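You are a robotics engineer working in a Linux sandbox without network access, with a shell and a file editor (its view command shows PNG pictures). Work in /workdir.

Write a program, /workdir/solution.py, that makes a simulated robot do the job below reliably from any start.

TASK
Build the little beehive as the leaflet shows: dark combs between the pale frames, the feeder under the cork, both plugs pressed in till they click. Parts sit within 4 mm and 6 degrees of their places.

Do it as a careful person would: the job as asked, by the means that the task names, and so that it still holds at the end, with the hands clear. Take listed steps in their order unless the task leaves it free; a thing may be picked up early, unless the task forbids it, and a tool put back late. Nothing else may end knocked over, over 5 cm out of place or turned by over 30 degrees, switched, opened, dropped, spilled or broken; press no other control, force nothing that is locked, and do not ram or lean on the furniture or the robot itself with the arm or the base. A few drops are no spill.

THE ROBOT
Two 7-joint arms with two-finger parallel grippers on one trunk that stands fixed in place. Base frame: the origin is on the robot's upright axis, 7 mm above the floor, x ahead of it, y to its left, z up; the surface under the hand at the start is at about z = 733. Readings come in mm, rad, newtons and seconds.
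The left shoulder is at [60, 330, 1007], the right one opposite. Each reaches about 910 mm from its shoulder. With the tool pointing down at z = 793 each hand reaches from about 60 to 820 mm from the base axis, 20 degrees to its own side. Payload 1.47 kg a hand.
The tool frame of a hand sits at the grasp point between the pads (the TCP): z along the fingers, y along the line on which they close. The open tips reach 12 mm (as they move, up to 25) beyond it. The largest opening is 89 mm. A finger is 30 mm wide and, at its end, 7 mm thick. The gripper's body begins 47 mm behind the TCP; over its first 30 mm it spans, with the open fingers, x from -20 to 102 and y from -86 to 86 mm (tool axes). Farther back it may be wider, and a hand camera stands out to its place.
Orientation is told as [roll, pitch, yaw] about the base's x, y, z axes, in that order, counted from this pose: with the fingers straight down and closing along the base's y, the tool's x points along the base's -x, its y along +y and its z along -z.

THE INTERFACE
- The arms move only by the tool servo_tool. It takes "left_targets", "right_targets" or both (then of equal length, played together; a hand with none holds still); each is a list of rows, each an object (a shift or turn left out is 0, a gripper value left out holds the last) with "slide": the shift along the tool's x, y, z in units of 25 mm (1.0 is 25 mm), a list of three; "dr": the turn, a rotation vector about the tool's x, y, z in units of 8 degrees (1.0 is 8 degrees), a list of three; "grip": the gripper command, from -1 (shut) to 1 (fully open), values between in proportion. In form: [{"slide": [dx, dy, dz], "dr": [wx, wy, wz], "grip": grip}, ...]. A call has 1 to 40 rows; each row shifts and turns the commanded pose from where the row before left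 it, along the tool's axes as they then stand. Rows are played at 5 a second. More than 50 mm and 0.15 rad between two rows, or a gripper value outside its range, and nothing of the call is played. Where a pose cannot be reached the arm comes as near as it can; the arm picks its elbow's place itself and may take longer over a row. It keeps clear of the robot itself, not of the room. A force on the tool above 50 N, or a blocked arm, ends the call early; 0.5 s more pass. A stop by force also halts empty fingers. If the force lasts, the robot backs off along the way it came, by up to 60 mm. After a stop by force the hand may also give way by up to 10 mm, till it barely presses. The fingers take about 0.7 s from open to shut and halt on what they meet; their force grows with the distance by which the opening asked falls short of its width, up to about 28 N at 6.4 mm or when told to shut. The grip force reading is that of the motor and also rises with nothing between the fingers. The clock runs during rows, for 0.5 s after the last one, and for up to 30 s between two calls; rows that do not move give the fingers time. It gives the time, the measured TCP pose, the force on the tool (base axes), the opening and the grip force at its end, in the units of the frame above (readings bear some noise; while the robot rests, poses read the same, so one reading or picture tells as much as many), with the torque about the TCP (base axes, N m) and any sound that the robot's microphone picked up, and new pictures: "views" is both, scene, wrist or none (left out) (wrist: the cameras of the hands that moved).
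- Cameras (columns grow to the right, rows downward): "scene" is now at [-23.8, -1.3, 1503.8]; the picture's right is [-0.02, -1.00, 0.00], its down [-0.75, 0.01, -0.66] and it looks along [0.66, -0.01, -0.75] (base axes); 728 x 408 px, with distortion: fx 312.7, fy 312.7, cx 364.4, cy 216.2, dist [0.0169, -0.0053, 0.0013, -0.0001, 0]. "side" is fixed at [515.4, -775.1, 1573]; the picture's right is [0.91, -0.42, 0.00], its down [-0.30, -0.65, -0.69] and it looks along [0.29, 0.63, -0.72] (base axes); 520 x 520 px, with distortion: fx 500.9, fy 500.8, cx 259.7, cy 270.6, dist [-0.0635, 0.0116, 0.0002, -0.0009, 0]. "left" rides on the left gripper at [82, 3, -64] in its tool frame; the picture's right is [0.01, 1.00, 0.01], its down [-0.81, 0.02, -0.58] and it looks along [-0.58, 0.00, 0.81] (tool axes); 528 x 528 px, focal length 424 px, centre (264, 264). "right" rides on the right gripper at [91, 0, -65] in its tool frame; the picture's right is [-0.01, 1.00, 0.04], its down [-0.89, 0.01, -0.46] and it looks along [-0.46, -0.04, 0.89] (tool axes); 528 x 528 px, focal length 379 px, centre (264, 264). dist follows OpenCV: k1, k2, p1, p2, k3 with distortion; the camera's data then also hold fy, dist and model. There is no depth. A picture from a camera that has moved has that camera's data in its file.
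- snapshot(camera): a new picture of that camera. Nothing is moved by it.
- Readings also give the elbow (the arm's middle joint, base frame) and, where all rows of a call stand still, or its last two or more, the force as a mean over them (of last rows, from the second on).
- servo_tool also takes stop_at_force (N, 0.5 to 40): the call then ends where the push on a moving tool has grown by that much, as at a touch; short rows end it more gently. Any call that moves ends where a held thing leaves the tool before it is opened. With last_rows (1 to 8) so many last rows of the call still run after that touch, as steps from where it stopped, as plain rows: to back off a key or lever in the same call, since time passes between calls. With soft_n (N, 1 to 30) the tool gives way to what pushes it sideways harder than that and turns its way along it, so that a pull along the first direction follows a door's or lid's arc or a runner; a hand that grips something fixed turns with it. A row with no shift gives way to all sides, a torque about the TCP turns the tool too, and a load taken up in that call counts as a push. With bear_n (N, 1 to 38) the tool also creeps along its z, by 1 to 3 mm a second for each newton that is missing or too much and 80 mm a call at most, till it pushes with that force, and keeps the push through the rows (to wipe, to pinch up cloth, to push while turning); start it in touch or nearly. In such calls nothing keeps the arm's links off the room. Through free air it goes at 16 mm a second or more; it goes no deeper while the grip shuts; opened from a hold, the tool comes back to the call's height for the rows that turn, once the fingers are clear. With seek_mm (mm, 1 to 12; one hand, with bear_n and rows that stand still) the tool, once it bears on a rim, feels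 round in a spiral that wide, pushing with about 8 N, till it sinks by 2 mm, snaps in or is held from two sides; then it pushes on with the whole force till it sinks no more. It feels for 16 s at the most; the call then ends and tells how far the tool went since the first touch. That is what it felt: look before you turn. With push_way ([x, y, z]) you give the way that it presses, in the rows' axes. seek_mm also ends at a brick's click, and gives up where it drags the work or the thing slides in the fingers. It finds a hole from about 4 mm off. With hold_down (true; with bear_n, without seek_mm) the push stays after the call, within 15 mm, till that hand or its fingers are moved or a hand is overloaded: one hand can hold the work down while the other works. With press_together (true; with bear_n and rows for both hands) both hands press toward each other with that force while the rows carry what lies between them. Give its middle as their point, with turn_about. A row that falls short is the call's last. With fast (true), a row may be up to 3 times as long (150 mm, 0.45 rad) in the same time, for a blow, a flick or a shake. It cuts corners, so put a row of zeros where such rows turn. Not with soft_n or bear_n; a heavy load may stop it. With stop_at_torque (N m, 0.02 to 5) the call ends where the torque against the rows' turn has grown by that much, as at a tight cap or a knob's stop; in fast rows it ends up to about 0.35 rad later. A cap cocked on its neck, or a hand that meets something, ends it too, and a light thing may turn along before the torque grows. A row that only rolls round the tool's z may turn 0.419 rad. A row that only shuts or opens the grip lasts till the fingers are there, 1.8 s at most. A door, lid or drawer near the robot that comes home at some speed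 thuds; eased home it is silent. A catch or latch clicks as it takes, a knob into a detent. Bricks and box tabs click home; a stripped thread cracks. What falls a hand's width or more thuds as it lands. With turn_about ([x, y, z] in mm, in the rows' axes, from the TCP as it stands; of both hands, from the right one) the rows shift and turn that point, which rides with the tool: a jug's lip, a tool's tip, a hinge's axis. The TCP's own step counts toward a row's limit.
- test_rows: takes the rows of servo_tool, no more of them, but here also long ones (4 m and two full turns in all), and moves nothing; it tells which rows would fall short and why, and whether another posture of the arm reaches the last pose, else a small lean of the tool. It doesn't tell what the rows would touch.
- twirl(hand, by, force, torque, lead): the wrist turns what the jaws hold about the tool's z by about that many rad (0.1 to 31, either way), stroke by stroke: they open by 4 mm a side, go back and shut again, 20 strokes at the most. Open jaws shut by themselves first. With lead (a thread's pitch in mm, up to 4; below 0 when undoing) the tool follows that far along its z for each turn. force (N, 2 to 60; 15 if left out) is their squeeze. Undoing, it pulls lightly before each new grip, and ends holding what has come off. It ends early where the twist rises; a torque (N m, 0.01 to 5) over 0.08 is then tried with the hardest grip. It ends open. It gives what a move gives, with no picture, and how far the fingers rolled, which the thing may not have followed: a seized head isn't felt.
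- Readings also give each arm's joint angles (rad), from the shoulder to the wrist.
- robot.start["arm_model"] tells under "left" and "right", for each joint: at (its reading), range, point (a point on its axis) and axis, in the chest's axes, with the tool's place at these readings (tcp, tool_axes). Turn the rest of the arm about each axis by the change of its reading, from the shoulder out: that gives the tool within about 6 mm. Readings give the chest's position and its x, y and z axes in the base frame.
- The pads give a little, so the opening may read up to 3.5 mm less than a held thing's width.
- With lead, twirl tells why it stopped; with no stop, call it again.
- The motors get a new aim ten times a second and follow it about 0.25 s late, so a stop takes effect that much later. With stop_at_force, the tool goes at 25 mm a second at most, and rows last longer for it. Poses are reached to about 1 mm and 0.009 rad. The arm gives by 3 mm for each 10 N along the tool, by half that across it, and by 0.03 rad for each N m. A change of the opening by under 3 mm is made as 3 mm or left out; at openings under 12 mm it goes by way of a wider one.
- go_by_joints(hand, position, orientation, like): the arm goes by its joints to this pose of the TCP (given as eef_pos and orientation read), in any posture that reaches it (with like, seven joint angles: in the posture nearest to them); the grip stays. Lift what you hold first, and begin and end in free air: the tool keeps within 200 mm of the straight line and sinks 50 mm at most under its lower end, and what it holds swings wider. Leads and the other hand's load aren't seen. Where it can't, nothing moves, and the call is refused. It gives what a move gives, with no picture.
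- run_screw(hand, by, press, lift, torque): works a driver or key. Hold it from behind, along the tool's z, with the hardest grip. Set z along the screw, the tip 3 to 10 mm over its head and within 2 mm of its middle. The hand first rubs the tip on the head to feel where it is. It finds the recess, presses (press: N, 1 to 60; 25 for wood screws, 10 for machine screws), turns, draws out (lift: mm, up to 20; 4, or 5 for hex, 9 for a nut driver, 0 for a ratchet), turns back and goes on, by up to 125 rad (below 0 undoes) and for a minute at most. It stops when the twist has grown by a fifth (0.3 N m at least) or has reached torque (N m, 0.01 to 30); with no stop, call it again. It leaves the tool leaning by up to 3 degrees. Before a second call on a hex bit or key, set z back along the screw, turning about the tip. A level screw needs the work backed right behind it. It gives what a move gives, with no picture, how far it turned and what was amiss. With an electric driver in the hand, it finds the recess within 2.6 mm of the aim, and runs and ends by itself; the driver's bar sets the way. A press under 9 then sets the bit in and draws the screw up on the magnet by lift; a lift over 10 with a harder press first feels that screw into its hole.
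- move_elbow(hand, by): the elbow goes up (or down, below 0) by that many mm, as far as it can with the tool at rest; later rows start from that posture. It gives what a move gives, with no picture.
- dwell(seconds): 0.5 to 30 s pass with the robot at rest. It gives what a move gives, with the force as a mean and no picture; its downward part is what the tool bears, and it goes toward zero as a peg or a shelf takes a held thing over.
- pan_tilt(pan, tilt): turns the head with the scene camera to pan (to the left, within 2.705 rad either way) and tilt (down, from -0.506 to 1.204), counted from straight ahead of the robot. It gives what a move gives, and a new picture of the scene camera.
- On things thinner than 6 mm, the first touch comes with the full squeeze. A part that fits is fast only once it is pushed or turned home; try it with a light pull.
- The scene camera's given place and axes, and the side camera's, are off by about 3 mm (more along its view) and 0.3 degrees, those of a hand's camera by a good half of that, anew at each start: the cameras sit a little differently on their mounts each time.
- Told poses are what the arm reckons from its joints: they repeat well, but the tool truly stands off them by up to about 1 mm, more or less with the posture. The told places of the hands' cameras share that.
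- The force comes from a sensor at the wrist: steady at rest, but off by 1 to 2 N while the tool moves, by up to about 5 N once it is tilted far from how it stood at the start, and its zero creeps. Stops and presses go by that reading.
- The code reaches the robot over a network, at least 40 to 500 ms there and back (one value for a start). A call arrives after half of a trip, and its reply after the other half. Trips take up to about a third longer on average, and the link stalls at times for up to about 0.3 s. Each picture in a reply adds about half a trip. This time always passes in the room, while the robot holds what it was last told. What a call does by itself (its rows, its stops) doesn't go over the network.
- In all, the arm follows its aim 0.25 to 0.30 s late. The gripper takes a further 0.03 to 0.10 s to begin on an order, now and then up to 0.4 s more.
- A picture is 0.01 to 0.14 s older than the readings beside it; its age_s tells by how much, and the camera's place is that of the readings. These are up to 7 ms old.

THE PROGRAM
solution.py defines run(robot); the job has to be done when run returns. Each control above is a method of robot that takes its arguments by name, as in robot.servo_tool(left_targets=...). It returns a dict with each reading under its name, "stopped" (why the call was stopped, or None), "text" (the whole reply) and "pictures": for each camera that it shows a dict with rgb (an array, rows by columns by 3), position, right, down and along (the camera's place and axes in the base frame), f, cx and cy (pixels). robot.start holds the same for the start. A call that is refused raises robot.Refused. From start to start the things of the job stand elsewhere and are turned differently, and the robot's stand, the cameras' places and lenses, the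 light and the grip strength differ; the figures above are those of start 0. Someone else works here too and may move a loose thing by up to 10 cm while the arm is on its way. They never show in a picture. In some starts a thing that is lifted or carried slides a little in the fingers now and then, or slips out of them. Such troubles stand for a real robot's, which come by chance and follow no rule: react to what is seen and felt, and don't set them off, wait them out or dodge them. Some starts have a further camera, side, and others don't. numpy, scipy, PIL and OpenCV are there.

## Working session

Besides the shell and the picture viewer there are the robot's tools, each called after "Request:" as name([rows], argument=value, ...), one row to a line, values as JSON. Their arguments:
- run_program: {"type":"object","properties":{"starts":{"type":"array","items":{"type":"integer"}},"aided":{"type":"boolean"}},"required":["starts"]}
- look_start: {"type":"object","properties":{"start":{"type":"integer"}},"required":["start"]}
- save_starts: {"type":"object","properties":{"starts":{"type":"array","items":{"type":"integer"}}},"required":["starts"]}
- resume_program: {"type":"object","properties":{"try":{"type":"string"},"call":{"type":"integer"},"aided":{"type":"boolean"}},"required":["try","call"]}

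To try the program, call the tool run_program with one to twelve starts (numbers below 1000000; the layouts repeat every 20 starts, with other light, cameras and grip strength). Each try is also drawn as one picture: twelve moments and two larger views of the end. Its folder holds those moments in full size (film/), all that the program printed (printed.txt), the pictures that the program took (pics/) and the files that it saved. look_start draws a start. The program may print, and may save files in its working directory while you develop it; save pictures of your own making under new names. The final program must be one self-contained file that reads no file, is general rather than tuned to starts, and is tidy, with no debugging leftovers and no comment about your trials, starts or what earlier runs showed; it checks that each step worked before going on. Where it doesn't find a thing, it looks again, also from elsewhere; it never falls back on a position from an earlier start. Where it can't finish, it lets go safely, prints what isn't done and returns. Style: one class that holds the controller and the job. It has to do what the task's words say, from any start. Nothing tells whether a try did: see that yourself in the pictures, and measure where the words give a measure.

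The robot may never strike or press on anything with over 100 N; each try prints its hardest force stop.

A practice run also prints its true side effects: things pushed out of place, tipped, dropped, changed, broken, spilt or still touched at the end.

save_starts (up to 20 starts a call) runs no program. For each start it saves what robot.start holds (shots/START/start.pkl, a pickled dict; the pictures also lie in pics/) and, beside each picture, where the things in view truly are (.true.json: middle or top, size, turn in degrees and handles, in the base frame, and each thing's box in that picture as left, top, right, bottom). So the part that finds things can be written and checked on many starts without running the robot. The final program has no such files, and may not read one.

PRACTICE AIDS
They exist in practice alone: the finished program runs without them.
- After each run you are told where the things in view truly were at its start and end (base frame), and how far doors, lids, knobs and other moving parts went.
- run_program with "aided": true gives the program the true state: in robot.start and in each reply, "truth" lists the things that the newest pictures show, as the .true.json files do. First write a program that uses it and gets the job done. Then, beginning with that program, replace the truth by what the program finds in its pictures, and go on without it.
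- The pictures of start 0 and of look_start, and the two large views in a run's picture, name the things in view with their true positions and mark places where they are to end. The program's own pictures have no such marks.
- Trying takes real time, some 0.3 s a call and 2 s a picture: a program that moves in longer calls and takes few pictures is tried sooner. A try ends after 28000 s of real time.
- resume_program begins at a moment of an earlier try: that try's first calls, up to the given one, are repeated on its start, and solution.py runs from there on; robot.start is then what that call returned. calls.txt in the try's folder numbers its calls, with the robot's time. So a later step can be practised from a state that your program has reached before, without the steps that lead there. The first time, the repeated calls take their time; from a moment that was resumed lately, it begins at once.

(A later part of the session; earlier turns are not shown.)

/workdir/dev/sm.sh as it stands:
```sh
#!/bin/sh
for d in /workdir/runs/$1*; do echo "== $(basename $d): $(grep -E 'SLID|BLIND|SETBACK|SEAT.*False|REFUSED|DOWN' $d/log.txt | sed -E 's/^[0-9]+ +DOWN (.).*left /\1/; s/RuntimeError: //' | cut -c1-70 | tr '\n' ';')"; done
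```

Request:
run_program(starts=[60,61,62,63,64,66,67,69,70,71,73,74], aided=true)

```text
start 60: the program ran to its end; ended at 841 s after 470 calls; force stops 1, the hardest at 50 N; side effects: none; picture: runs/026_start60/film.png
truly, at the start (base frame, mm): hive floor middle [671.0, -22.0, 747.0], turned -78.0 degrees; yellow hive body middle [938.0, -317.0, 789.0], turned -149.0 degrees; pale wax frame middle [732.0, -404.0, 794.0], turned -81.0 degrees; dark comb frame middle [699.0, -194.0, 794.0], turned -81.0 degrees; dark comb frame middle [726.0, -362.0, 794.0], turned -81.0 degrees; dark comb frame middle [719.0, -320.0, 794.0], turned -81.0 degrees; pale wax frame middle [713.0, -278.0, 794.0], turned -81.0 degrees; green feeder middle [706.0, -236.0, 794.0], turned -81.0 degrees; crown board middle [854.0, 23.0, 742.0], turned -86.0 degrees; blue entrance slide middle [564.0, 221.0, 760.0], turned -81.0 degrees; zinc hive roof middle [747.0, 306.0, 765.0], turned -135.0 degrees; cork bung middle [501.0, 236.0, 742.0], turned 133.0 degrees; red cell plug middle [713.0, 137.0, 745.0], turned -71.0 degrees
truly, at the end (base frame, mm): hive floor middle [454.0, -14.0, 747.0], turned -77.0 degrees; yellow hive body middle [463.0, -11.0, 809.0], turned -77.0 degrees; pale wax frame middle [478.0, -57.0, 812.0], turned -77.0 degrees; dark comb frame middle [464.0, 6.0, 812.0], turned -77.0 degrees; dark comb frame middle [457.0, 38.0, 812.0], turned -77.0 degrees; dark comb frame middle [472.0, -26.0, 812.0], turned -77.0 degrees; pale wax frame middle [450.0, 69.0, 812.0], turned -77.0 degrees; green feeder middle [486.0, -88.0, 812.0], turned -77.0 degrees; crown board middle [467.0, -9.0, 868.0], turned -77.0 degrees; blue entrance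 slide middle [393.0, -27.0, 780.0], turned 103.0 degrees; zinc hive roof middle [466.0, -9.0, 881.0], turned 103.0 degrees; cork bung middle [484.0, -88.0, 867.0], turned 86.0 degrees; red cell plug middle [467.0, -9.0, 865.0], turned -88.0 degrees
Setback: the roof does not sit in its seat
The hive is built.
t 841 real 828 calls 470 pics 161

start 61: the program ran to its end; ended at 732 s after 436 calls; force stops 0; side effects: none; picture: runs/026_start61/film.png
truly, at the start (base frame, mm): hive floor middle [523.0, -25.0, 753.0], turned -176.0 degrees; yellow hive body middle [850.0, -353.0, 797.0], turned -145.0 degrees; pale wax frame middle [608.0, -388.0, 803.0], turned -91.0 degrees; dark comb frame middle [611.0, -162.0, 803.0], turned -91.0 degrees; dark comb frame middle [609.0, -343.0, 803.0], turned -91.0 degrees; dark comb frame middle [610.0, -298.0, 803.0], turned -91.0 degrees; pale wax frame middle [610.0, -253.0, 803.0], turned -91.0 degrees; green feeder middle [611.0, -208.0, 803.0], turned -91.0 degrees; crown board middle [776.0, 0.0, 748.0], turned -1.0 degrees; blue entrance slide middle [547.0, 260.0, 766.0], turned -91.0 degrees; zinc hive roof middle [734.0, 198.0, 771.0], turned 180.0 degrees; cork bung middle [456.0, 196.0, 747.0], turned -130.0 degrees; red cell plug middle [578.0, 236.0, 750.0], turned -40.0 degrees
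truly, at the end (base frame, mm): hive floor middle [451.0, -4.0, 753.0], turned -176.0 degrees; yellow hive body middle [451.0, -14.0, 818.0], turned -176.0 degrees; pale wax frame middle [400.0, -23.0, 821.0], turned 4.0 degrees; dark comb frame middle [469.0, -18.0, 821.0], turned 4.0 degrees; dark comb frame middle [434.0, -21.0, 821.0], turned 4.0 degrees; dark comb frame middle [503.0, -15.0, 821.0], turned 4.0 degrees; pale wax frame middle [538.0, -13.0, 821.0], turned 4.0 degrees; green feeder middle [366.0, -24.0, 821.0], turned 4.0 degrees; crown board middle [450.0, -19.0, 881.0], turned -176.0 degrees; blue entrance slide middle [447.0, 64.0, 788.0], turned 4.0 degrees; zinc hive roof middle [450.0, -18.0, 895.0], turned -176.0 degrees; cork bung middle [365.0, -25.0, 881.0], turned -157.0 degrees; red cell plug middle [450.0, -19.0, 878.0], turned -65.0 degrees
The hive is built.
t 732 real 741 calls 436 pics 143

start 62: the program ran to its end; ended at 750 s after 469 calls; force stops 1, the hardest at 50 N; side effects: none; picture: runs/026_start62/film.png
truly, at the start (base frame, mm): hive floor middle [551.0, 78.0, 755.0], turned -29.0 degrees; yellow hive body middle [871.0, -278.0, 797.0], turned 169.0 degrees; pale wax frame middle [660.0, -328.0, 803.0], turned -89.0 degrees; dark comb frame middle [656.0, -112.0, 803.0], turned -89.0 degrees; dark comb frame middle [659.0, -285.0, 803.0], turned -89.0 degrees; dark comb frame middle [658.0, -242.0, 803.0], turned -89.0 degrees; pale wax frame middle [658.0, -199.0, 803.0], turned -89.0 degrees; green feeder middle [657.0, -155.0, 803.0], turned -89.0 degrees; crown board middle [777.0, 58.0, 750.0], turned -107.0 degrees; blue entrance slide middle [579.0, 321.0, 768.0], turned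 -88.0 degrees; zinc hive roof middle [728.0, 374.0, 773.0], turned -79.0 degrees; cork bung middle [895.0, 265.0, 750.0], turned -81.0 degrees; red cell plug middle [539.0, 245.0, 753.0], turned 167.0 degrees
truly, at the end (base frame, mm): hive floor middle [435.0, 17.0, 755.0], turned -29.0 degrees; yellow hive body middle [438.0, 25.0, 818.0], turned -29.0 degrees; pale wax frame middle [369.0, 69.0, 820.0], turned -28.0 degrees; dark comb frame middle [455.0, 21.0, 820.0], turned -28.0 degrees; dark comb frame middle [397.0, 52.0, 820.0], turned -28.0 degrees; dark comb frame middle [426.0, 36.0, 820.0], turned -29.0 degrees; pale wax frame middle [484.0, 6.0, 820.0], turned -29.0 degrees; green feeder middle [512.0, -10.0, 820.0], turned -28.0 degrees; crown board middle [440.0, 29.0, 878.0], turned -29.0 degrees; blue entrance slide middle [404.0, -40.0, 789.0], turned 152.0 degrees; zinc hive roof middle [440.0, 29.0, 891.0], turned 151.0 degrees; cork bung middle [512.0, -10.0, 877.0], turned -140.0 degrees; red cell plug middle [440.0, 29.0, 874.0], turned 135.0 degrees
The hive is built.
t 750 real 767 calls 469 pics 153

start 63: the program ran to its end; ended at 837 s after 483 calls; force stops 0; side effects: none; picture: runs/026_start63/film.png
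truly, at the start (base frame, mm): hive floor middle [546.0, -38.0, 756.0], turned 15.0 degrees; yellow hive body middle [863.0, -317.0, 798.0], turned 141.0 degrees; pale wax frame middle [589.0, -409.0, 804.0], turned -96.0 degrees; dark comb frame middle [612.0, -197.0, 804.0], turned -96.0 degrees; dark comb frame middle [593.0, -367.0, 804.0], turned -96.0 degrees; dark comb frame middle [598.0, -324.0, 804.0], turned -96.0 degrees; pale wax frame middle [603.0, -282.0, 804.0], turned -96.0 degrees; green feeder middle [607.0, -239.0, 804.0], turned -96.0 degrees; crown board middle [806.0, -31.0, 751.0], turned -97.0 degrees; blue entrance slide middle [588.0, 238.0, 769.0], turned -96.0 degrees; zinc hive roof middle [779.0, 280.0, 774.0], turned -77.0 degrees; cork bung middle [591.0, 166.0, 751.0], turned 7.0 degrees; red cell plug middle [594.0, 291.0, 756.0], turned -101.0 degrees
truly, at the end (base frame, mm): hive floor middle [464.0, -29.0, 756.0], turned 15.0 degrees; yellow hive body middle [460.0, -19.0, 818.0], turned 15.0 degrees; pale wax frame middle [507.0, -3.0, 821.0], turned 15.0 degrees; dark comb frame middle [444.0, -20.0, 821.0], turned 15.0 degrees; dark comb frame middle [475.0, -11.0, 821.0], turned 15.0 degrees; dark comb frame middle [412.0, -28.0, 821.0], turned 15.0 degrees; pale wax frame middle [381.0, -36.0, 821.0], turned -165.0 degrees; green feeder middle [537.0, 7.0, 821.0], turned 15.0 degrees; crown board middle [458.0, -14.0, 878.0], turned 15.0 degrees; blue entrance slide middle [480.0, -89.0, 790.0], turned -165.0 degrees; zinc hive roof middle [458.0, -15.0, 891.0], turned -165.0 degrees; cork bung middle [537.0, 7.0, 877.0], turned -8.0 degrees; red cell plug middle [458.0, -14.0, 875.0], turned -146.0 degrees
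Setback: the dark 3 does not sit in its seat
The hive is built.
t 837 real 826 calls 483 pics 158

start 64: the program ran to its end; ended at 1471 s after 736 calls; force stops 0; side effects: none; picture: runs/026_start64/film.png
truly, at the start (base frame, mm): hive floor middle [549.0, 87.0, 748.0], turned -96.0 degrees; yellow hive body middle [908.0, -197.0, 791.0], turned 151.0 degrees; pale wax frame middle [636.0, -351.0, 797.0], turned -87.0 degrees; dark comb frame middle [624.0, -129.0, 797.0], turned -87.0 degrees; dark comb frame middle [634.0, -306.0, 797.0], turned -87.0 degrees; dark comb frame middle [631.0, -262.0, 797.0], turned -87.0 degrees; pale wax frame middle [629.0, -217.0, 797.0], turned -87.0 degrees; green feeder middle [626.0, -173.0, 797.0], turned -87.0 degrees; crown board middle [798.0, 108.0, 743.0], turned -86.0 degrees; blue entrance slide middle [530.0, 291.0, 761.0], turned -87.0 degrees; zinc hive roof middle [723.0, 428.0, 766.0], turned 83.0 degrees; cork bung middle [566.0, 466.0, 742.0], turned 12.0 degrees; red cell plug middle [458.0, 288.0, 745.0], turned 175.0 degrees
truly, at the end (base frame, mm): hive floor middle [421.0, 45.0, 748.0], turned -97.0 degrees; yellow hive body middle [430.0, 44.0, 812.0], turned -97.0 degrees; pale wax frame middle [429.0, -6.0, 815.0], turned -97.0 degrees; dark comb frame middle [432.0, 27.0, 815.0], turned -97.0 degrees; dark comb frame middle [436.0, 60.0, 815.0], turned -97.0 degrees; dark comb frame middle [440.0, 94.0, 815.0], turned -97.0 degrees; pale wax frame middle [445.0, 128.0, 815.0], turned -97.0 degrees; green feeder middle [425.0, -40.0, 815.0], turned -97.0 degrees; crown board middle [434.0, 45.0, 874.0], turned -97.0 degrees; blue entrance slide middle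 [355.0, 53.0, 782.0], turned 83.0 degrees; zinc hive roof middle [435.0, 45.0, 888.0], turned 83.0 degrees; cork bung middle [424.0, -39.0, 873.0], turned -56.0 degrees; red cell plug middle [434.0, 45.0, 871.0], turned 138.0 degrees
Setback: the body slipped out of the fingers
Setback: the dark 1 slipped out of the fingers
Setback: the hand met something on its way
Setback: the hand met something on its way
Setback: the hand met something on its way
Setback: the hand met something on its way
Setback: the arm was stopped on its way
Setback: the cork does not sit in its seat
Setback: the cork does not sit in its seat
Setback: the cork does not sit in its seat
Setback: the arm was stopped on its way
The hive is built.
t 1471 real 1338 calls 736 pics 252

start 66: the program ran to its end; ended at 787 s after 487 calls; force stops 0; side effects: none; picture: runs/026_start66/film.png
truly, at the start (base frame, mm): hive floor middle [493.0, 142.0, 752.0], turned 77.0 degrees; yellow hive body middle [924.0, -176.0, 796.0], turned -68.0 degrees; pale wax frame middle [617.0, -301.0, 802.0], turned -90.0 degrees; dark comb frame middle [615.0, -74.0, 802.0], turned -90.0 degrees; dark comb frame middle [617.0, -255.0, 802.0], turned -90.0 degrees; dark comb frame middle [616.0, -210.0, 802.0], turned -90.0 degrees; pale wax frame middle [616.0, -165.0, 802.0], turned -90.0 degrees; green feeder middle [616.0, -119.0, 802.0], turned -90.0 degrees; crown board middle [727.0, 107.0, 747.0], turned -120.0 degrees; blue entrance slide middle [542.0, 347.0, 765.0], turned -90.0 degrees; zinc hive roof middle [718.0, 509.0, 770.0], turned 79.0 degrees; cork bung middle [488.0, 506.0, 746.0], turned -121.0 degrees; red cell plug middle [573.0, 398.0, 749.0], turned -3.0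 degrees
truly, at the end (base frame, mm): hive floor middle [422.0, 60.0, 752.0], turned 77.0 degrees; yellow hive body middle [413.0, 61.0, 818.0], turned 77.0 degrees; pale wax frame middle [420.0, 112.0, 821.0], turned -103.0 degrees; dark comb frame middle [412.0, 79.0, 821.0], turned -103.0 degrees; dark comb frame middle [396.0, 12.0, 821.0], turned -103.0 degrees; dark comb frame middle [404.0, 46.0, 821.0], turned -103.0 degrees; pale wax frame middle [387.0, -22.0, 821.0], turned -103.0 degrees; green feeder middle [427.0, 146.0, 821.0], turned -103.0 degrees; crown board middle [407.0, 61.0, 881.0], turned 77.0 degrees; blue entrance slide middle [488.0, 44.0, 787.0], turned -103.0 degrees; zinc hive roof middle [409.0, 61.0, 895.0], turned 77.0 degrees; cork bung middle [427.0, 145.0, 880.0], turned -165.0 degrees; red cell plug middle [407.0, 61.0, 877.0], turned -47.0 degrees
Setback: the floor is no longer where it was
Setback: the arm was stopped on its way
The hive is built.
t 787 real 822 calls 487 pics 166

start 67: the program ran to its end; ended at 824 s after 473 calls; force stops 0; side effects: none; picture: runs/026_start67/film.png
truly, at the start (base frame, mm): hive floor middle [475.0, 62.0, 754.0], turned 153.0 degrees; yellow hive body middle [919.0, -298.0, 797.0], turned -65.0 degrees; pale wax frame middle [692.0, -348.0, 803.0], turned -84.0 degrees; dark comb frame middle [669.0, -130.0, 803.0], turned -84.0 degrees; dark comb frame middle [687.0, -304.0, 803.0], turned -84.0 degrees; dark comb frame middle [683.0, -261.0, 803.0], turned -84.0 degrees; pale wax frame middle [678.0, -217.0, 803.0], turned -84.0 degrees; green feeder middle [674.0, -174.0, 803.0], turned -84.0 degrees; crown board middle [749.0, 129.0, 749.0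], turned 58.0 degrees; blue entrance slide middle [556.0, 282.0, 767.0], turned -84.0 degrees; zinc hive roof middle [699.0, 436.0, 772.0], turned 11.0 degrees; cork bung middle [427.0, 246.0, 749.0], turned -90.0 degrees; red cell plug middle [623.0, 291.0, 752.0], turned -125.0 degrees
truly, at the end (base frame, mm): hive floor middle [452.0, 16.0, 754.0], turned 153.0 degrees; yellow hive body middle [447.0, 8.0, 818.0], turned 153.0 degrees; pale wax frame middle [518.0, -34.0, 821.0], turned -27.0 degrees; dark comb frame middle [430.0, 11.0, 821.0], turned -27.0 degrees; dark comb frame middle [489.0, -19.0, 821.0], turned -27.0 degrees; dark comb frame middle [459.0, -4.0, 821.0], turned -27.0 degrees; pale wax frame middle [400.0, 26.0, 821.0], turned -27.0 degrees; green feeder middle [370.0, 40.0, 821.0], turned -27.0 degrees; crown board middle [444.0, 3.0, 879.0], turned 153.0 degrees; blue entrance slide middle [481.0, 75.0, 788.0], turned -27.0 degrees; zinc hive roof middle [444.0, 2.0, 892.0], turned -27.0 degrees; cork bung middle [370.0, 40.0, 878.0], turned -117.0 degrees; red cell plug middle [444.0, 3.0, 875.0], turned -147.0 degrees
Setback: the dark 3 does not sit in its seat
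The hive is built.
t 824 real 800 calls 473 pics 156

start 69: the program ran to its end; ended at 726 s after 440 calls; force stops 1, the hardest at 50 N; side effects: none; picture: runs/026_start69/film.png
truly, at the start (base frame, mm): hive floor middle [596.0, 50.0, 755.0], turned -177.0 degrees; yellow hive body middle [883.0, -218.0, 798.0], turned -101.0 degrees; pale wax frame middle [698.0, -328.0, 804.0], turned -85.0 degrees; dark comb frame middle [679.0, -106.0, 804.0], turned -85.0 degrees; dark comb frame middle [694.0, -284.0, 804.0], turned -85.0 degrees; dark comb frame middle [690.0, -239.0, 804.0], turned -85.0 degrees; pale wax frame middle [687.0, -195.0, 804.0], turned -85.0 degrees; green feeder middle [683.0, -151.0, 804.0], turned -85.0 degrees; crown board middle [819.0, 74.0, 750.0], turned -85.0 degrees; blue entrance slide middle [574.0, 305.0, 768.0], turned -85.0 degrees; zinc hive roof middle [753.0, 401.0, 773.0], turned -6.0 degrees; cork bung middle [540.0, 198.0, 749.0], turned 82.0 degrees; red cell plug middle [569.0, 364.0, 754.0], turned -85.0 degrees
truly, at the end (base frame, mm): hive floor middle [435.0, 3.0, 755.0], turned -177.0 degrees; yellow hive body middle [435.0, -7.0, 820.0], turned -177.0 degrees; pale wax frame middle [520.0, -8.0, 823.0], turned 3.0 degrees; dark comb frame middle [418.0, -12.0, 823.0], turned -177.0 degrees; dark comb frame middle [486.0, -9.0, 823.0], turned 3.0 degrees; dark comb frame middle [453.0, -12.0, 823.0], turned 3.0 degrees; pale wax frame middle [384.0, -15.0, 823.0], turned 3.0 degrees; green feeder middle [351.0, -17.0, 823.0], turned 3.0 degrees; crown board middle [434.0, -13.0, 882.0], turned -177.0 degrees; blue entrance slide middle [431.0, 69.0, 790.0], turned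 3.0 degrees; zinc hive roof middle [435.0, -13.0, 895.0], turned 3.0 degrees; cork bung middle [349.0, -18.0, 881.0], turned 55.0 degrees; red cell plug middle [434.0, -13.0, 878.0], turned -142.0 degrees
The hive is built.
t 726 real 724 calls 440 pics 144

start 70: the program ran to its end; ended at 997 s after 571 calls; force stops 0; side effects: none; picture: runs/026_start70/film.png
truly, at the start (base frame, mm): hive floor middle [529.0, 32.0, 760.0], turned -112.0 degrees; yellow hive body middle [831.0, -346.0, 803.0], turned -23.0 degrees; pale wax frame middle [587.0, -419.0, 808.0], turned -96.0 degrees; dark comb frame middle [610.0, -201.0, 808.0], turned -96.0 degrees; dark comb frame middle [592.0, -375.0, 808.0], turned -96.0 degrees; dark comb frame middle [596.0, -331.0, 808.0], turned -96.0 degrees; pale wax frame middle [601.0, -288.0, 808.0], turned -96.0 degrees; green feeder middle [606.0, -244.0, 808.0], turned -96.0 degrees; crown board middle [723.0, 4.0, 755.0], turned -105.0 degrees; blue entrance slide middle [585.0, 231.0, 773.0], turned -96.0 degrees; zinc hive roof middle [769.0, 355.0, 778.0], turned 55.0 degrees; cork bung middle [365.0, 116.0, 754.0], turned 34.0 degrees; red cell plug middle [591.0, 284.0, 759.0], turned -96.0 degrees
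truly, at the end (base frame, mm): hive floor middle [482.0, 15.0, 760.0], turned -113.0 degrees; yellow hive body middle [490.0, 12.0, 824.0], turned -113.0 degrees; pale wax frame middle [476.0, -36.0, 826.0], turned -113.0 degrees; dark comb frame middle [513.0, 56.0, 826.0], turned -112.0 degrees; dark comb frame middle [488.0, -5.0, 826.0], turned -113.0 degrees; dark comb frame middle [501.0, 25.0, 826.0], turned -112.0 degrees; pale wax frame middle [525.0, 87.0, 826.0], turned -113.0 degrees; green feeder middle [463.0, -66.0, 826.0], turned -113.0 degrees; crown board middle [494.0, 11.0, 885.0], turned -113.0 degrees; blue entrance slide middle [421.0, 41.0, 794.0], turned 67.0 degrees; zinc hive roof middle [495.0, 11.0, 898.0], turned 67.0 degrees; cork bung middle [462.0, -66.0, 884.0], turned 10.0 degrees; red cell plug middle [494.0, 11.0, 881.0], turned -121.0 degrees
Setback: the body is no longer where it was
Setback: the plug slipped out of the fingers
Setback: the arm was stopped on its way
Setback: the arm was stopped on its way
Setback: the arm was stopped on its way
Setback: the roof does not sit in its seat
The hive is built.
t 997 real 968 calls 571 pics 197

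start 71: the program ran to its end; ended at 1178 s after 704 calls; force stops 0; side effects: none; picture: runs/026_start71/film.png
truly, at the start (base frame, mm): hive floor middle [588.0, -40.0, 756.0], turned 53.0 degrees; yellow hive body middle [800.0, -522.0, 799.0], turned 135.0 degrees; pale wax frame middle [578.0, -470.0, 805.0], turned -101.0 degrees; dark comb frame middle [621.0, -252.0, 805.0], turned -101.0 degrees; dark comb frame middle [587.0, -426.0, 805.0], turned -101.0 degrees; dark comb frame middle [595.0, -383.0, 805.0], turned -101.0 degrees; pale wax frame middle [604.0, -339.0, 805.0], turned -101.0 degrees; green feeder middle [613.0, -296.0, 805.0], turned -101.0 degrees; crown board middle [826.0, -149.0, 751.0], turned -97.0 degrees; blue entrance slide middle [636.0, 181.0, 769.0], turned -101.0 degrees; zinc hive roof middle [869.0, 218.0, 774.0], turned -104.0 degrees; cork bung middle [576.0, 181.0, 751.0], turned 169.0 degrees; red cell plug middle [689.0, 165.0, 754.0], turned 26.0 degrees
truly, at the end (base frame, mm): hive floor middle [480.0, -14.0, 756.0], turned 51.0 degrees; yellow hive body middle [472.0, -9.0, 821.0], turned 51.0 degrees; pale wax frame middle [500.0, 34.0, 823.0], turned -129.0 degrees; dark comb frame middle [436.0, -45.0, 823.0], turned -129.0 degrees; dark comb frame middle [478.0, 7.0, 823.0], turned -129.0 degrees; dark comb frame middle [456.0, -18.0, 823.0], turned -129.0 degrees; pale wax frame middle [414.0, -71.0, 823.0], turned 51.0 degrees; green feeder middle [521.0, 59.0, 823.0], turned -129.0 degrees; crown board middle [467.0, -7.0, 882.0], turned 51.0 degrees; blue entrance slide middle [531.0, -55.0, 791.0], turned 51.0 degrees; zinc hive roof middle [820.0, 247.0, 774.0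], turned -94.0 degrees; cork bung middle [520.0, 59.0, 882.0], turned 161.0 degrees; red cell plug middle [467.0, -7.0, 879.0], turned -10.0 degrees
Setback: the arm fell short of its aim
Setback: the arm was stopped on its way
Setback: the arm was stopped on its way
Not in place: roof
t 1178 real 1144 calls 700 pics 237

start 73: the program ran to its end; ended at 998 s after 627 calls; force stops 0; side effects: none; picture: runs/026_start73/film.png
truly, at the start (base frame, mm): hive floor middle [481.0, -39.0, 748.0], turned 95.0 degrees; yellow hive body middle [811.0, -411.0, 792.0], turned -76.0 degrees; pale wax frame middle [605.0, -430.0, 798.0], turned -97.0 degrees; dark comb frame middle [631.0, -204.0, 798.0], turned -97.0 degrees; dark comb frame middle [610.0, -385.0, 798.0], turned -97.0 degrees; dark comb frame middle [615.0, -339.0, 798.0], turned -97.0 degrees; pale wax frame middle [621.0, -294.0, 798.0], turned -97.0 degrees; green feeder middle [626.0, -249.0, 798.0], turned -97.0 degrees; crown board middle [709.0, -46.0, 743.0], turned -174.0 degrees; blue entrance slide middle [611.0, 222.0, 762.0], turned -97.0 degrees; zinc hive roof middle [815.0, 368.0, 767.0], turned 180.0 degrees; cork bung middle [517.0, 160.0, 742.0], turned 24.0 degrees; red cell plug middle [624.0, 156.0, 745.0], turned -14.0 degrees
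truly, at the end (base frame, mm): hive floor middle [465.0, -16.0, 748.0], turned 95.0 degrees; yellow hive body middle [455.0, -18.0, 814.0], turned 95.0 degrees; pale wax frame middle [445.0, 34.0, 817.0], turned -85.0 degrees; dark comb frame middle [453.0, -70.0, 817.0], turned -85.0 degrees; dark comb frame middle [448.0, -2.0, 817.0], turned -85.0 degrees; dark comb frame middle [451.0, -36.0, 817.0], turned -85.0 degrees; pale wax frame middle [458.0, -105.0, 817.0], turned -85.0 degrees; green feeder middle [442.0, 68.0, 817.0], turned -85.0 degrees; crown board middle [449.0, -19.0, 878.0], turned 95.0 degrees; blue entrance slide middle [533.0, -11.0, 784.0], turned -85.0 degrees; zinc hive roof middle [451.0, -20.0, 892.0], turned 95.0 degrees; cork bung middle [441.0, 67.0, 877.0], turned 29.0 degrees; red cell plug middle [449.0, -19.0, 874.0], turned -37.0 degrees
Setback: the pale 2 does not sit in its seat
Setback: the crown slipped out of the fingers
Setback: the hand met something on its way
Setback: the hand met something on its way
Setback: the hand met something on its way
Setback: the hand met something on its way
Setback: the hand met something on its way
The hive is built.
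t 998 real 1017 calls 627 pics 206

start 74: the program ran to its end; ended at 913 s after 442 calls; force stops 0; side effects: none; picture: runs/026_start74/film.png
truly, at the start (base frame, mm): hive floor middle [572.0, 41.0, 748.0], turned 66.0 degrees; yellow hive body middle [891.0, -330.0, 793.0], turned -64.0 degrees; pale wax frame middle [602.0, -365.0, 799.0], turned -94.0 degrees; dark comb frame middle [620.0, -138.0, 799.0], turned -94.0 degrees; dark comb frame middle [606.0, -319.0, 799.0], turned -94.0 degrees; dark comb frame middle [609.0, -274.0, 799.0], turned -94.0 degrees; pale wax frame middle [613.0, -228.0, 799.0], turned -94.0 degrees; green feeder middle [616.0, -183.0, 799.0], turned -94.0 degrees; crown board middle [814.0, 45.0, 744.0], turned -96.0 degrees; blue entrance slide middle [582.0, 287.0, 762.0], turned -94.0 degrees; zinc hive roof middle [776.0, 319.0, 767.0], turned -99.0 degrees; cork bung middle [493.0, 452.0, 743.0], turned 31.0 degrees; red cell plug middle [517.0, 224.0, 746.0], turned -65.0 degrees
truly, at the end (base frame, mm): hive floor middle [450.0, 30.0, 748.0], turned 65.0 degrees; yellow hive body middle [440.0, 33.0, 815.0], turned 65.0 degrees; pale wax frame middle [457.0, 83.0, 818.0], turned -115.0 degrees; dark comb frame middle [415.0, -12.0, 818.0], turned -115.0 degrees; dark comb frame middle [429.0, 19.0, 818.0], turned -115.0 degrees; dark comb frame middle [442.0, 51.0, 818.0], turned -115.0 degrees; pale wax frame middle [399.0, -43.0, 818.0], turned -115.0 degrees; green feeder middle [472.0, 114.0, 818.0], turned -115.0 degrees; crown board middle [435.0, 34.0, 878.0], turned 65.0 degrees; blue entrance slide middle [510.0, 1.0, 784.0], turned -115.0 degrees; zinc hive roof middle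 [435.0, 37.0, 892.0], turned -115.0 degrees; cork bung middle [471.0, 113.0, 877.0], turned 7.0 degrees; red cell plug middle [435.0, 34.0, 875.0], turned -89.0 degrees
The hive is built.
t 913 real 857 calls 442 pics 146
```

```bash
cd /workdir && sh dev/sm.sh 026; for s in 60 62 69; do echo "-- $s"; grep -nE "force|50" runs/026_start$s/log.txt | grep -iE "force|limit|above" | cut -c1-250 | head -3; done
```

```text
== 026_start60: b0.2;s0.3;p15.1;p8.4;d4.5;d4.7;d4.0;p3.0;f2.3;c0.0;p3.1;c7.2;r-0.1;455 SEAT roof False [0.7 -4.7 0 0 0 0.3];455 SETBACK the roof does not sit in its seat;
== 026_start61: b-0.9;s0.0;p6.3;d3.0;d5.2;d6.0;p5.1;f2.7;c0.1;342 SLID plug [0 0 0.3 1.8 -3.3 0];p2.7;c7.4;r0.0;
== 026_start62: b0.5;104 SLID slide [-1.6 0.6 1.4 -0.3 1.4 0];s25.7;s25.5;s25.9;s-0.1;p4.7;d4.1;d4.1;d4.6;268 BLIND pale 2 [0 0 0 0 0 0];p3.1;f2.1;c0.3;p3.5;c-1.1;c7.2;r0.0;
== 026_start63: b0.2;s0.7;139 SLID pale 1 [0.1 0.3 -0.4 -2.6 -0.3 -0.1];p9.1;d16.4;d5.2;d4.4;d15.6;d4.0;245 SEAT dark 3 False [0.8 -0.8 3.8 -0.1 0 0.2];245 SETBACK the dark 3 does not sit in its seat;264 SLID dark 3 [-0.7 0.5 2.6 0 -0.3 -0.1];d1.6;302 SLID pale 2 [0 0.5 -1.1 -2.6 -0.1 -0.1];p3.4;f2.1;c0.5;387 SLID plug [1.9 0.1 -1.9 0.3 0 0];p3.6;c7.8;467 SLID roof [0.8 0 -2.7 0.2 1.2 -0.1];r1.0;
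== 026_start64: 72 SETBACK the body slipped out of the fingers;b0.2;160 SLID slide [0.2 0 -0.3 -0.1 3.2 0.1];s0.3;p5.5;218 SETBACK the dark 1 slipped out of the fingers;d-0.1;d15.7;d4.9;d4.2;342 SETBACK the hand met something on its way;358 SETBACK the hand met something on its way;374 SETBACK the hand met something on its way;390 SETBACK the hand met something on its way;d4.4;p1.9;f13.9;f14.4;f2.2;c0.8;542 SLID plug [-2.3 -0.3 2.1 -0.2 0.6 0];p10.9;p11.0;553 SLID plug [0 0.3 0.7 -1.9 -1.4 0];p8.4;580 SETBACK the arm was stopped on its way;c7.4;623 SEAT cork False [1.1 1.1 2 0.3 -0.3 -0.5];623 SETBACK the cork does not sit in its seat;649 SEAT cork False [1.6 -0.4 0 0 0 -0.3];649 SETBACK the cork does not sit in its seat;675 SEAT cork False [-0.3 -0.6 0 0 0 -0.3];675 SETBACK the cork does not sit in its seat;700 SETBACK the arm was stopped on its way;720 SLID roof [-1 0.2 3.8 0.3 0.3 0.1];r0.8;
== 026_start66: 45 SETBACK the floor is no longer where it was;b0.6;s0.1;182 SLID pale 1 [0.2 0.5 2.8 0.9 1.4 0.3];p3.9;d5.2;d5.4;d5.0;p6.0;f2.3;c1.0;383 SLID plug [0.1 0.1 0.2 1.4 -2.4 0];p2.3;c8.0;451 SETBACK the arm was stopped on its way;r1.0;
== 026_start67: b0.9;s0.5;p6.8;d4.2;d2.9;d4.6;239 SEAT dark 3 False [0.2 -2.1 5.1 -1.3 -0.3 -0.4];239 SETBACK the dark 3 does not sit in its seat;257 SLID dark 3 [-2.7 -0.7 7.6 -0.3 0 0];d0.8;p2.8;f3.1;c0.6;p2.8;c7.3;r0.3;
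== 026_start69: b-0.1;s0.2;p6.4;d3.9;d2.8;d4.0;p2.9;f3.0;c6.2;c1.1;p5.0;c7.4;r0.9;
== 026_start70: 66 SETBACK the body is no longer where it was;125 SLID body [-1.9 0 2.7 -0.1 0.2 -0.1];b0.6;s-0.1;p6.3;219 SLID dark 1 [-0.1 -0.1 5.3 0.4 -0.1 -0.1];d15.5;d0.4;d4.7;d4.5;p2.5;f12.0;f14.5;f3.3;379 SLID crown [-1.2 -0.1 3.8 0.4 0.5 0.1];c1.3;408 SETBACK the plug slipped out of the fingers;416 SETBACK the arm was stopped on its way;417 SETBACK the arm was stopped on its way;p2.7;c7.4;521 SETBACK the arm was stopped on its way;541 SLID roof [0.6 -0.3 -2.2 -0.8 0.6 -0.6];r2.9;556 SEAT roof False [-3.5 -3.2 0 0 0 -0.2];556 SETBACK the roof does not sit in its seat;
== 026_start71: b0.6;s6.6;116 SLID slide [-0.1 0 -1.8 0.1 5.3 -0.1];s32.7;120 SLID slide [-0.2 0 -1.5 0.1 4.6 0];122 SETBACK the arm fell short of its aim;123 REFUSED go_by_joints it found no way there; nothing moved;123 REFUSED go_by_joints it found no way there; nothing moved;124 REFUSED go_by_joints it found no way there; nothing moved;125 REFUSED go_by_joints it found no way there; nothing moved;s-0.5;s27.4;s0.2;p6.5;d8.5;d4.5;d4.9;p4.7;f1.4;c-0.3;p3.0;c6.4;599 SETBACK the arm was stopped on its way;699 SETBACK the arm was stopped on its way;
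== 026_start73: b0.1;s0.6;p6.6;d5.7;d3.9;d5.1;p2.8;263 SEAT pale 2 False [-2.6 2.1 -1.6 1.6 1.8 -0.1];263 SETBACK the pale 2 does not sit in its seat;281 SLID pale 2 [0.6 0 0.7 0.2 -2.9 0];p13.1;p0.0;f3.1;347 SETBACK the crown slipped out of the fingers;c1.2;426 SLID plug [-3 0.4 5.6 0.5 0.7 0];p10.5;p10.4;p2.5;469 SETBACK the hand met something on its way;488 SETBACK the hand met something on its way;507 SETBACK the hand met something on its way;526 SETBACK the hand met something on its way;544 SETBACK the hand met something on its way;c6.9;r3.5;
== 026_start74: b0.2;s28.0;s0.2;p9.0;d3.6;d5.8;228 SLID dark 3 [-0.1 0.4 2 -1.3 1.2 0.3];230 SLID dark 3 [-0.5 -1.1 5.5 0.1 -2.1 -0.6];233 SLID dark 3 [0 0.3 0.5 -2.5 2 0.3];d1.2;p5.2;291 SLID feeder [0 -0.2 3.9 -0.9 0.6 -0.1];f0.7;c0.6;p2.9;c8.0;r0.4;
-- 60
585:374    . sl [0 0 0] at [467.8 -10.1 889.8] F [-0.2 -1.3 0.5] g 26.5 the force on the tool passed its limit at 50 N (the readings are from after the stop) {'stops so far': '1, the hardest at 50 N'} off [-0.3 0.5 -1.9 0.2]
-- 62
561:362    . sl [0 0 0] at [441 28 898.8] F [0.4 -1.3 2] g 29.5 the force on the tool passed its limit at 50 N (the readings are from after the stop) {'stops so far': '1, the hardest at 50 N'} off [-1.6 0.1 -3.8 0.5]
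-- 69
599:393    . sl [0 0 0] at [348.8 -16.8 902.6] F [-0.2 2.8 2.6] g 37.2 the force on the tool passed its limit at 50 N (the readings are from after the stop) {'stops so far': '1, the hardest at 50 N'} off [-1.3 0.8 -2.4 0.6]
```

```bash
cd /workdir && grep -B2 "SETBACK the arm was stopped" runs/026_start*/log.txt | sed 's/runs.026_start//; s/.log.txt//' | cut -c1-260
```

```text
64-578    . gl at [518.8 383.9 1042] F [-0.6 -0.8 -1.3] g 88.8 DQ 0.16 off [-0.5 0.3 0.4 0.2]
64-580    . gl at [495.3 547 984] F [-0.1 -0.8 -0.5] g 88.8 DQ 0.24 the arm was blocked (hand on something outside) {'the left wrist leant on something, up to 41 N': '', 'stops so far': 1, 'stopped (left hand)': 'the arm was blocked (hand on something outside)
64:580 SETBACK the arm was stopped on its way
--
64-698    . gl at [690.5 373.7 995.9] F [-0.8 -0.9 -1.4] g 88.8 {'stops so far': 1} off [0 1.8 -0.1 0]
64-700    . gl at [645.6 555.3 939.3] F [-0.1 -0.7 -0.5] g 88.8 the arm was blocked {'the left wrist leant on something, up to 38 N': '', 'stops so far': 2, 'stopped (left hand)': 'the arm was blocked; the commanded pose is now the measured one'} off [1.9 -11.
64:700 SETBACK the arm was stopped on its way
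--
66-449    . gl at [693.7 457 1013.4] F [0.1 -0.3 0.2] g 88.9 off [-0.1 -0.6 0.3 0.2]
66-451    . gl at [649.7 617.5 939.9] F [0.6 0.4 0.8] g 88.9 the arm was blocked {'the left wrist leant on something, up to 135 N': '', 'stops so far': 1, 'stopped (left hand)': 'the arm was blocked; the commanded pose is now the measured one'} off [14.5 -44.6
66:451 SETBACK the arm was stopped on its way
--
70-414    . gl at [515.1 259.1 1067.8] F [0.2 0.1 -0.8] g 88.8 off [0.4 -0.1 -0.7 0.2]
70-416    . gl at [572.6 475.6 991.1] F [-0.2 0.1 -2.1] g 88.8 the arm was blocked {'the left wrist leant on something, up to 150 N': '', 'stops so far': 1, 'stopped (left hand)': 'the arm was blocked; the commanded pose is now the measured one'} off [0.1 -19.
70:416 SETBACK the arm was stopped on its way
70-417    . gl at [575.4 460.2 999.1] F [0.2 0.4 -1.7] g 88.8 the arm was blocked (hand on something outside) {'the left wrist leant on something, up to 47 N': '', 'hardest press of base, trunk or arm so far': '46 N', 'stops so far': 2, 'stopped (left hand)': 
70:417 SETBACK the arm was stopped on its way
--
70-519    . gl at [716.4 226.8 1025.2] F [-0.2 0.8 -1] g 88.8 {'hardest press of base, trunk or arm so far': '46 N', 'stops so far': 2} off [0 -1.5 0 0.3]
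70-521    . gl at [660.9 492.5 983.2] F [-0.6 1.2 -2] g 88.8 the arm was blocked (hand on something outside) {'the left wrist leant on something, up to 38 N': '', 'hardest press of base, trunk or arm so far': '46 N', 'stops so far': 3, 'stopped (left hand)': '
70:521 SETBACK the arm was stopped on its way
--
71-598   m431 roof v192+5 q 0.23 w 0.10 n 1282 d [1.6 0.1 3.6 -0.2 0.5 0] err 160.1 -25.1 -37.0 tilt 29.0/0 UNSURE
71-599    . gl at [650 467.8 1061.1] F [-0.2 1.6 -0.5] g 88.7 DQ 0.40 the arm was blocked {'the left wrist leant on something, up to 23 N': '', 'stops so far': 1, 'stopped (left hand)': 'the arm was blocked; the commanded pose is now the measured one'} off [-1
71:599 SETBACK the arm was stopped on its way
--
71-697    . gl at [776.7 261.3 1058.5] F [-0.1 1 -0.4] g 88.7 {'stops so far': 1} off [0.3 -0.2 -0.7 0.1]
71-699    . gl at [650 467 1062.1] F [0 1.4 -0.3] g 88.7 the arm was blocked {'the left wrist leant on something, up to 16 N': '', 'stops so far': 2, 'stopped (left hand)': 'the arm was blocked; the commanded pose is now the measured one'} off [1.7 -6.4 -0.2 0
71:699 SETBACK the arm was stopped on its way
```

View /workdir/runs/026_start70/film.png

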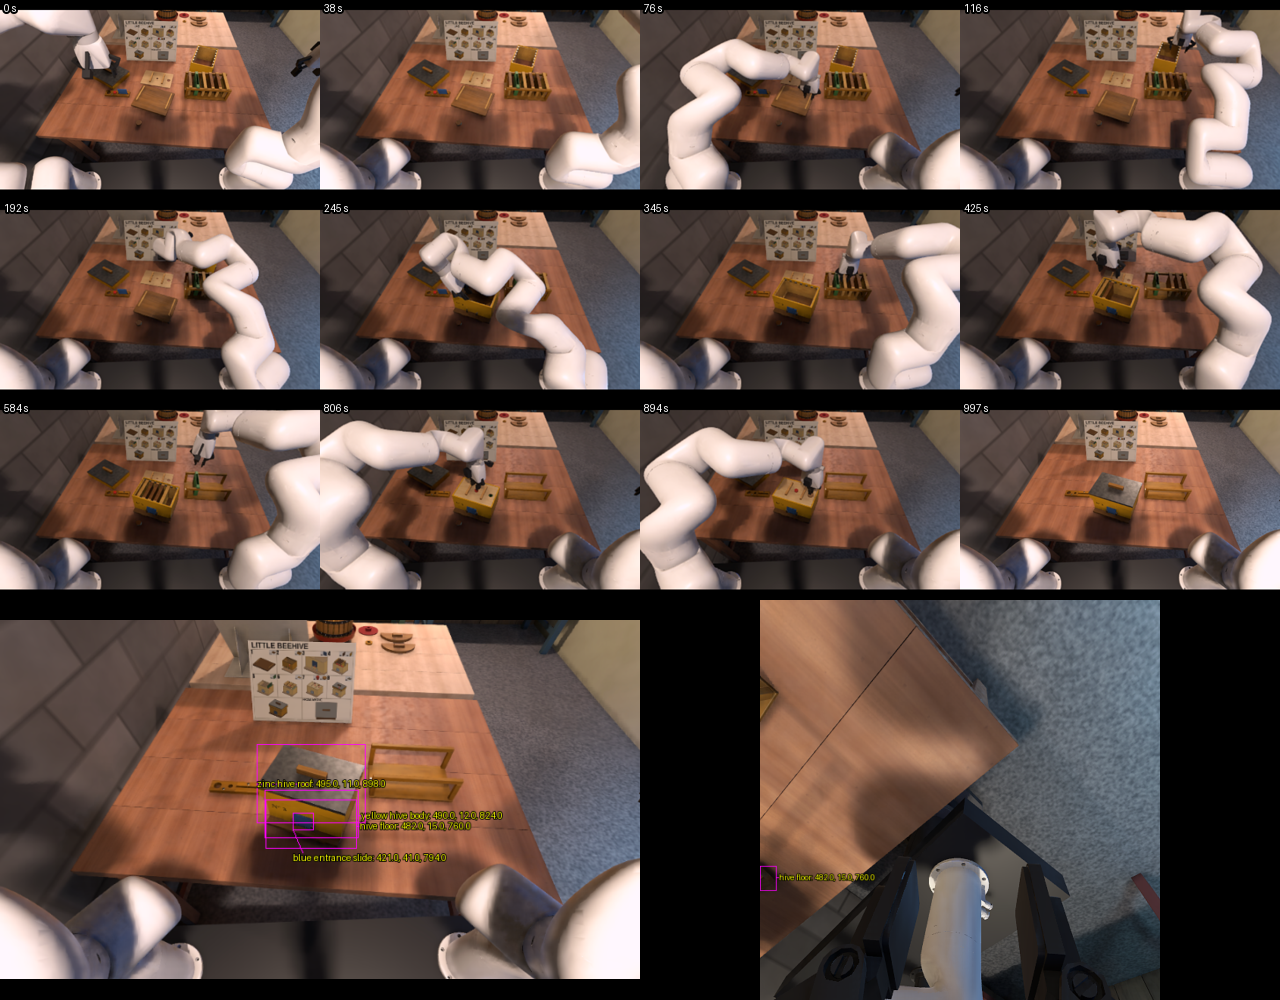

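```bash
cd /workdir && ls runs/026_start70 runs/026_start70/film; sed -n '414,420p' runs/026_start70/calls.txt | cut -c1-420; grep -h "leant" runs/0*/log.txt | cut -c1-200 | wc -l;  grep -l "leant" runs/0*/log.txt
```

```text
runs/026_start70:
calls.txt
film
film.png
log.txt
pics
printed.txt
solution.py
trace.pkl

runs/026_start70/film:
00_0s.png
01_38s.png
02_76s.png
03_116s.png
04_192s.png
05_245s.png
06_345s.png
07_425s.png
08_584s.png
09_806s.png
10_894s.png
11_997s.png
414 720.0 s go_by_joints
415 720.1 s snapshot
416 722.2 s go_by_joints
417 724.4 s go_by_joints
418 725.9 s go_by_joints
419 726.1 s snapshot
420 728.6 s go_by_joints
32
runs/016_start8/log.txt
runs/026_start60/log.txt
runs/026_start64/log.txt
runs/026_start66/log.txt
runs/026_start70/log.txt
runs/026_start71/log.txt
```

```bash
cd /workdir && grep "leant" runs/0*/log.txt | sed -E 's/runs.//; s/.log.txt//; s/ F \[.*(the (left|right) [a-z ]+ leant[^:]*).*/ \1/' | cut -c1-150; ls shots | head -30 | tr '\n' ' '; ls shots/4/pics 2>/dev/null; cat dev/mont.py
```

```text
016_start8:444    . gl at [739.6 451.7 973.1] the left wrist leant on something, up to 13 N'
016_start8:451    . gl at [742.3 444.6 988.6] the left wrist leant on something, up to 36 N'
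016_start8:453    . gl at [742.4 444 1055.6] the left wrist leant on something, up to 39 N'
016_start8:454    . gl at [754.2 433.2 1013.9] the left wrist leant on something, up to 12 N'
016_start8:460    . gl at [744 444.3 989.5] the left wrist leant on something, up to 44 N'
016_start8:462    . gl at [740.9 441.1 1009.7] the left wrist leant on something, up to 143 N'
016_start8:463    . gl at [709.8 449.6 1020.1] the left wrist leant on something, up to 45 N'
026_start60:429    . gl at [647.3 481.8 942.2] the left wrist leant on something, up to 10 N'
026_start60:431    . sl [0 0 0] at [646 481.6 940.3] the left wrist leant on something, up to 15 N'
026_start60:432    . gl at [747.2 305.5 852.3] the left wrist leant on something, up to 25 N'
026_start64:580    . gl at [495.3 547 984] the left wrist leant on something, up to 41 N'
026_start64:700    . gl at [645.6 555.3 939.3] the left wrist leant on something, up to 38 N'
026_start64:701    . gl at [669.4 520.9 977.7] the left wrist leant on something, up to 7 N'
026_start66:451    . gl at [649.7 617.5 939.9] the left wrist leant on something, up to 135 N'
026_start66:452    . gl at [661.6 615.5 985.9] the left wrist leant on something, up to 24 N'
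026_start70:416    . gl at [572.6 475.6 991.1] the left wrist leant on something, up to 150 N'
026_start70:417    . gl at [575.4 460.2 999.1] the left wrist leant on something, up to 47 N'
026_start70:521    . gl at [660.9 492.5 983.2] the left wrist leant on something, up to 38 N'
026_start70:522    . gl at [685.7 466.1 1024] the left wrist leant on something, up to 16 N'
026_start71:535    . gl at [644.9 467.9 1065.2] the left wrist leant on something, up to 12 N'
026_start71:537    . gl at [752.5 330.7 974.3] the left wrist leant on something, up to 22 N'
026_start71:566    . gl at [646.2 466.9 1065.7] the left wrist leant on something, up to 10 N'
026_start71:568    . gl at [753.6 327.4 974] the left wrist leant on something, up to 17 N'
026_start71:597    . gl at [647.3 466.5 1063.9] the left wrist leant on something, up to 19 N'
026_start71:599    . gl at [650 467.8 1061.1] the left wrist leant on something, up to 23 N'
026_start71:600    . gl at [752.8 330.2 973.7] the left wrist leant on something, up to 15 N'
026_start71:629    . gl at [648 467.3 1065.1] the left wrist leant on something, up to 12 N'
026_start71:631    . gl at [754.1 330.3 973.2] the left wrist leant on something, up to 17 N'
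026_start71:664    . gl at [648.3 465.6 1064.2] the left wrist leant on something, up to 17 N'
026_start71:666    . gl at [755 329.6 973.9] the left wrist leant on something, up to 17 N'
026_start71:699    . gl at [650 467 1062.1] the left wrist leant on something, up to 16 N'
026_start71:700    . gl at [249.8 599.9 1099.6] the left wrist leant on something, up to 6 N'
0 1 10 11 12 13 14 15 16 17 18 19 2 20 21 22 23 24 25 26 27 28 29 3 30 31 32 33 34 35 000_left.json
000_left.png
000_left.true.json
000_right.json
000_right.png
000_right.true.json
000_scene.json
000_scene.png
000_scene.true.json
000_side.json
000_side.png
000_side.true.json
import sys,pickle,cv2,numpy as np
def load(f):
    if f.endswith('.pkl'): return pickle.load(open(f,'rb'))['rgb'][:,:,::-1].copy()
    return cv2.imread(f)
def mont(ims,cols,out,scale=1):
    h=max(i.shape[0] for i in ims); w=max(i.shape[1] for i in ims)
    rows=-(-len(ims)//cols); M=np.zeros((rows*h,cols*w,3),np.uint8)
    for k,i in enumerate(ims): M[k//cols*h:k//cols*h+i.shape[0],k%cols*w:k%cols*w+i.shape[1]]=i
    if scale!=1: M=cv2.resize(M,None,fx=scale,fy=scale,interpolation=cv2.INTER_AREA if scale<1 else cv2.INTER_CUBIC)
    cv2.imwrite(out,M)
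if __name__=='__main__':
    mont([load(f) for f in sys.argv[4:]],int(sys.argv[2]),sys.argv[1],float(sys.argv[3]))
```

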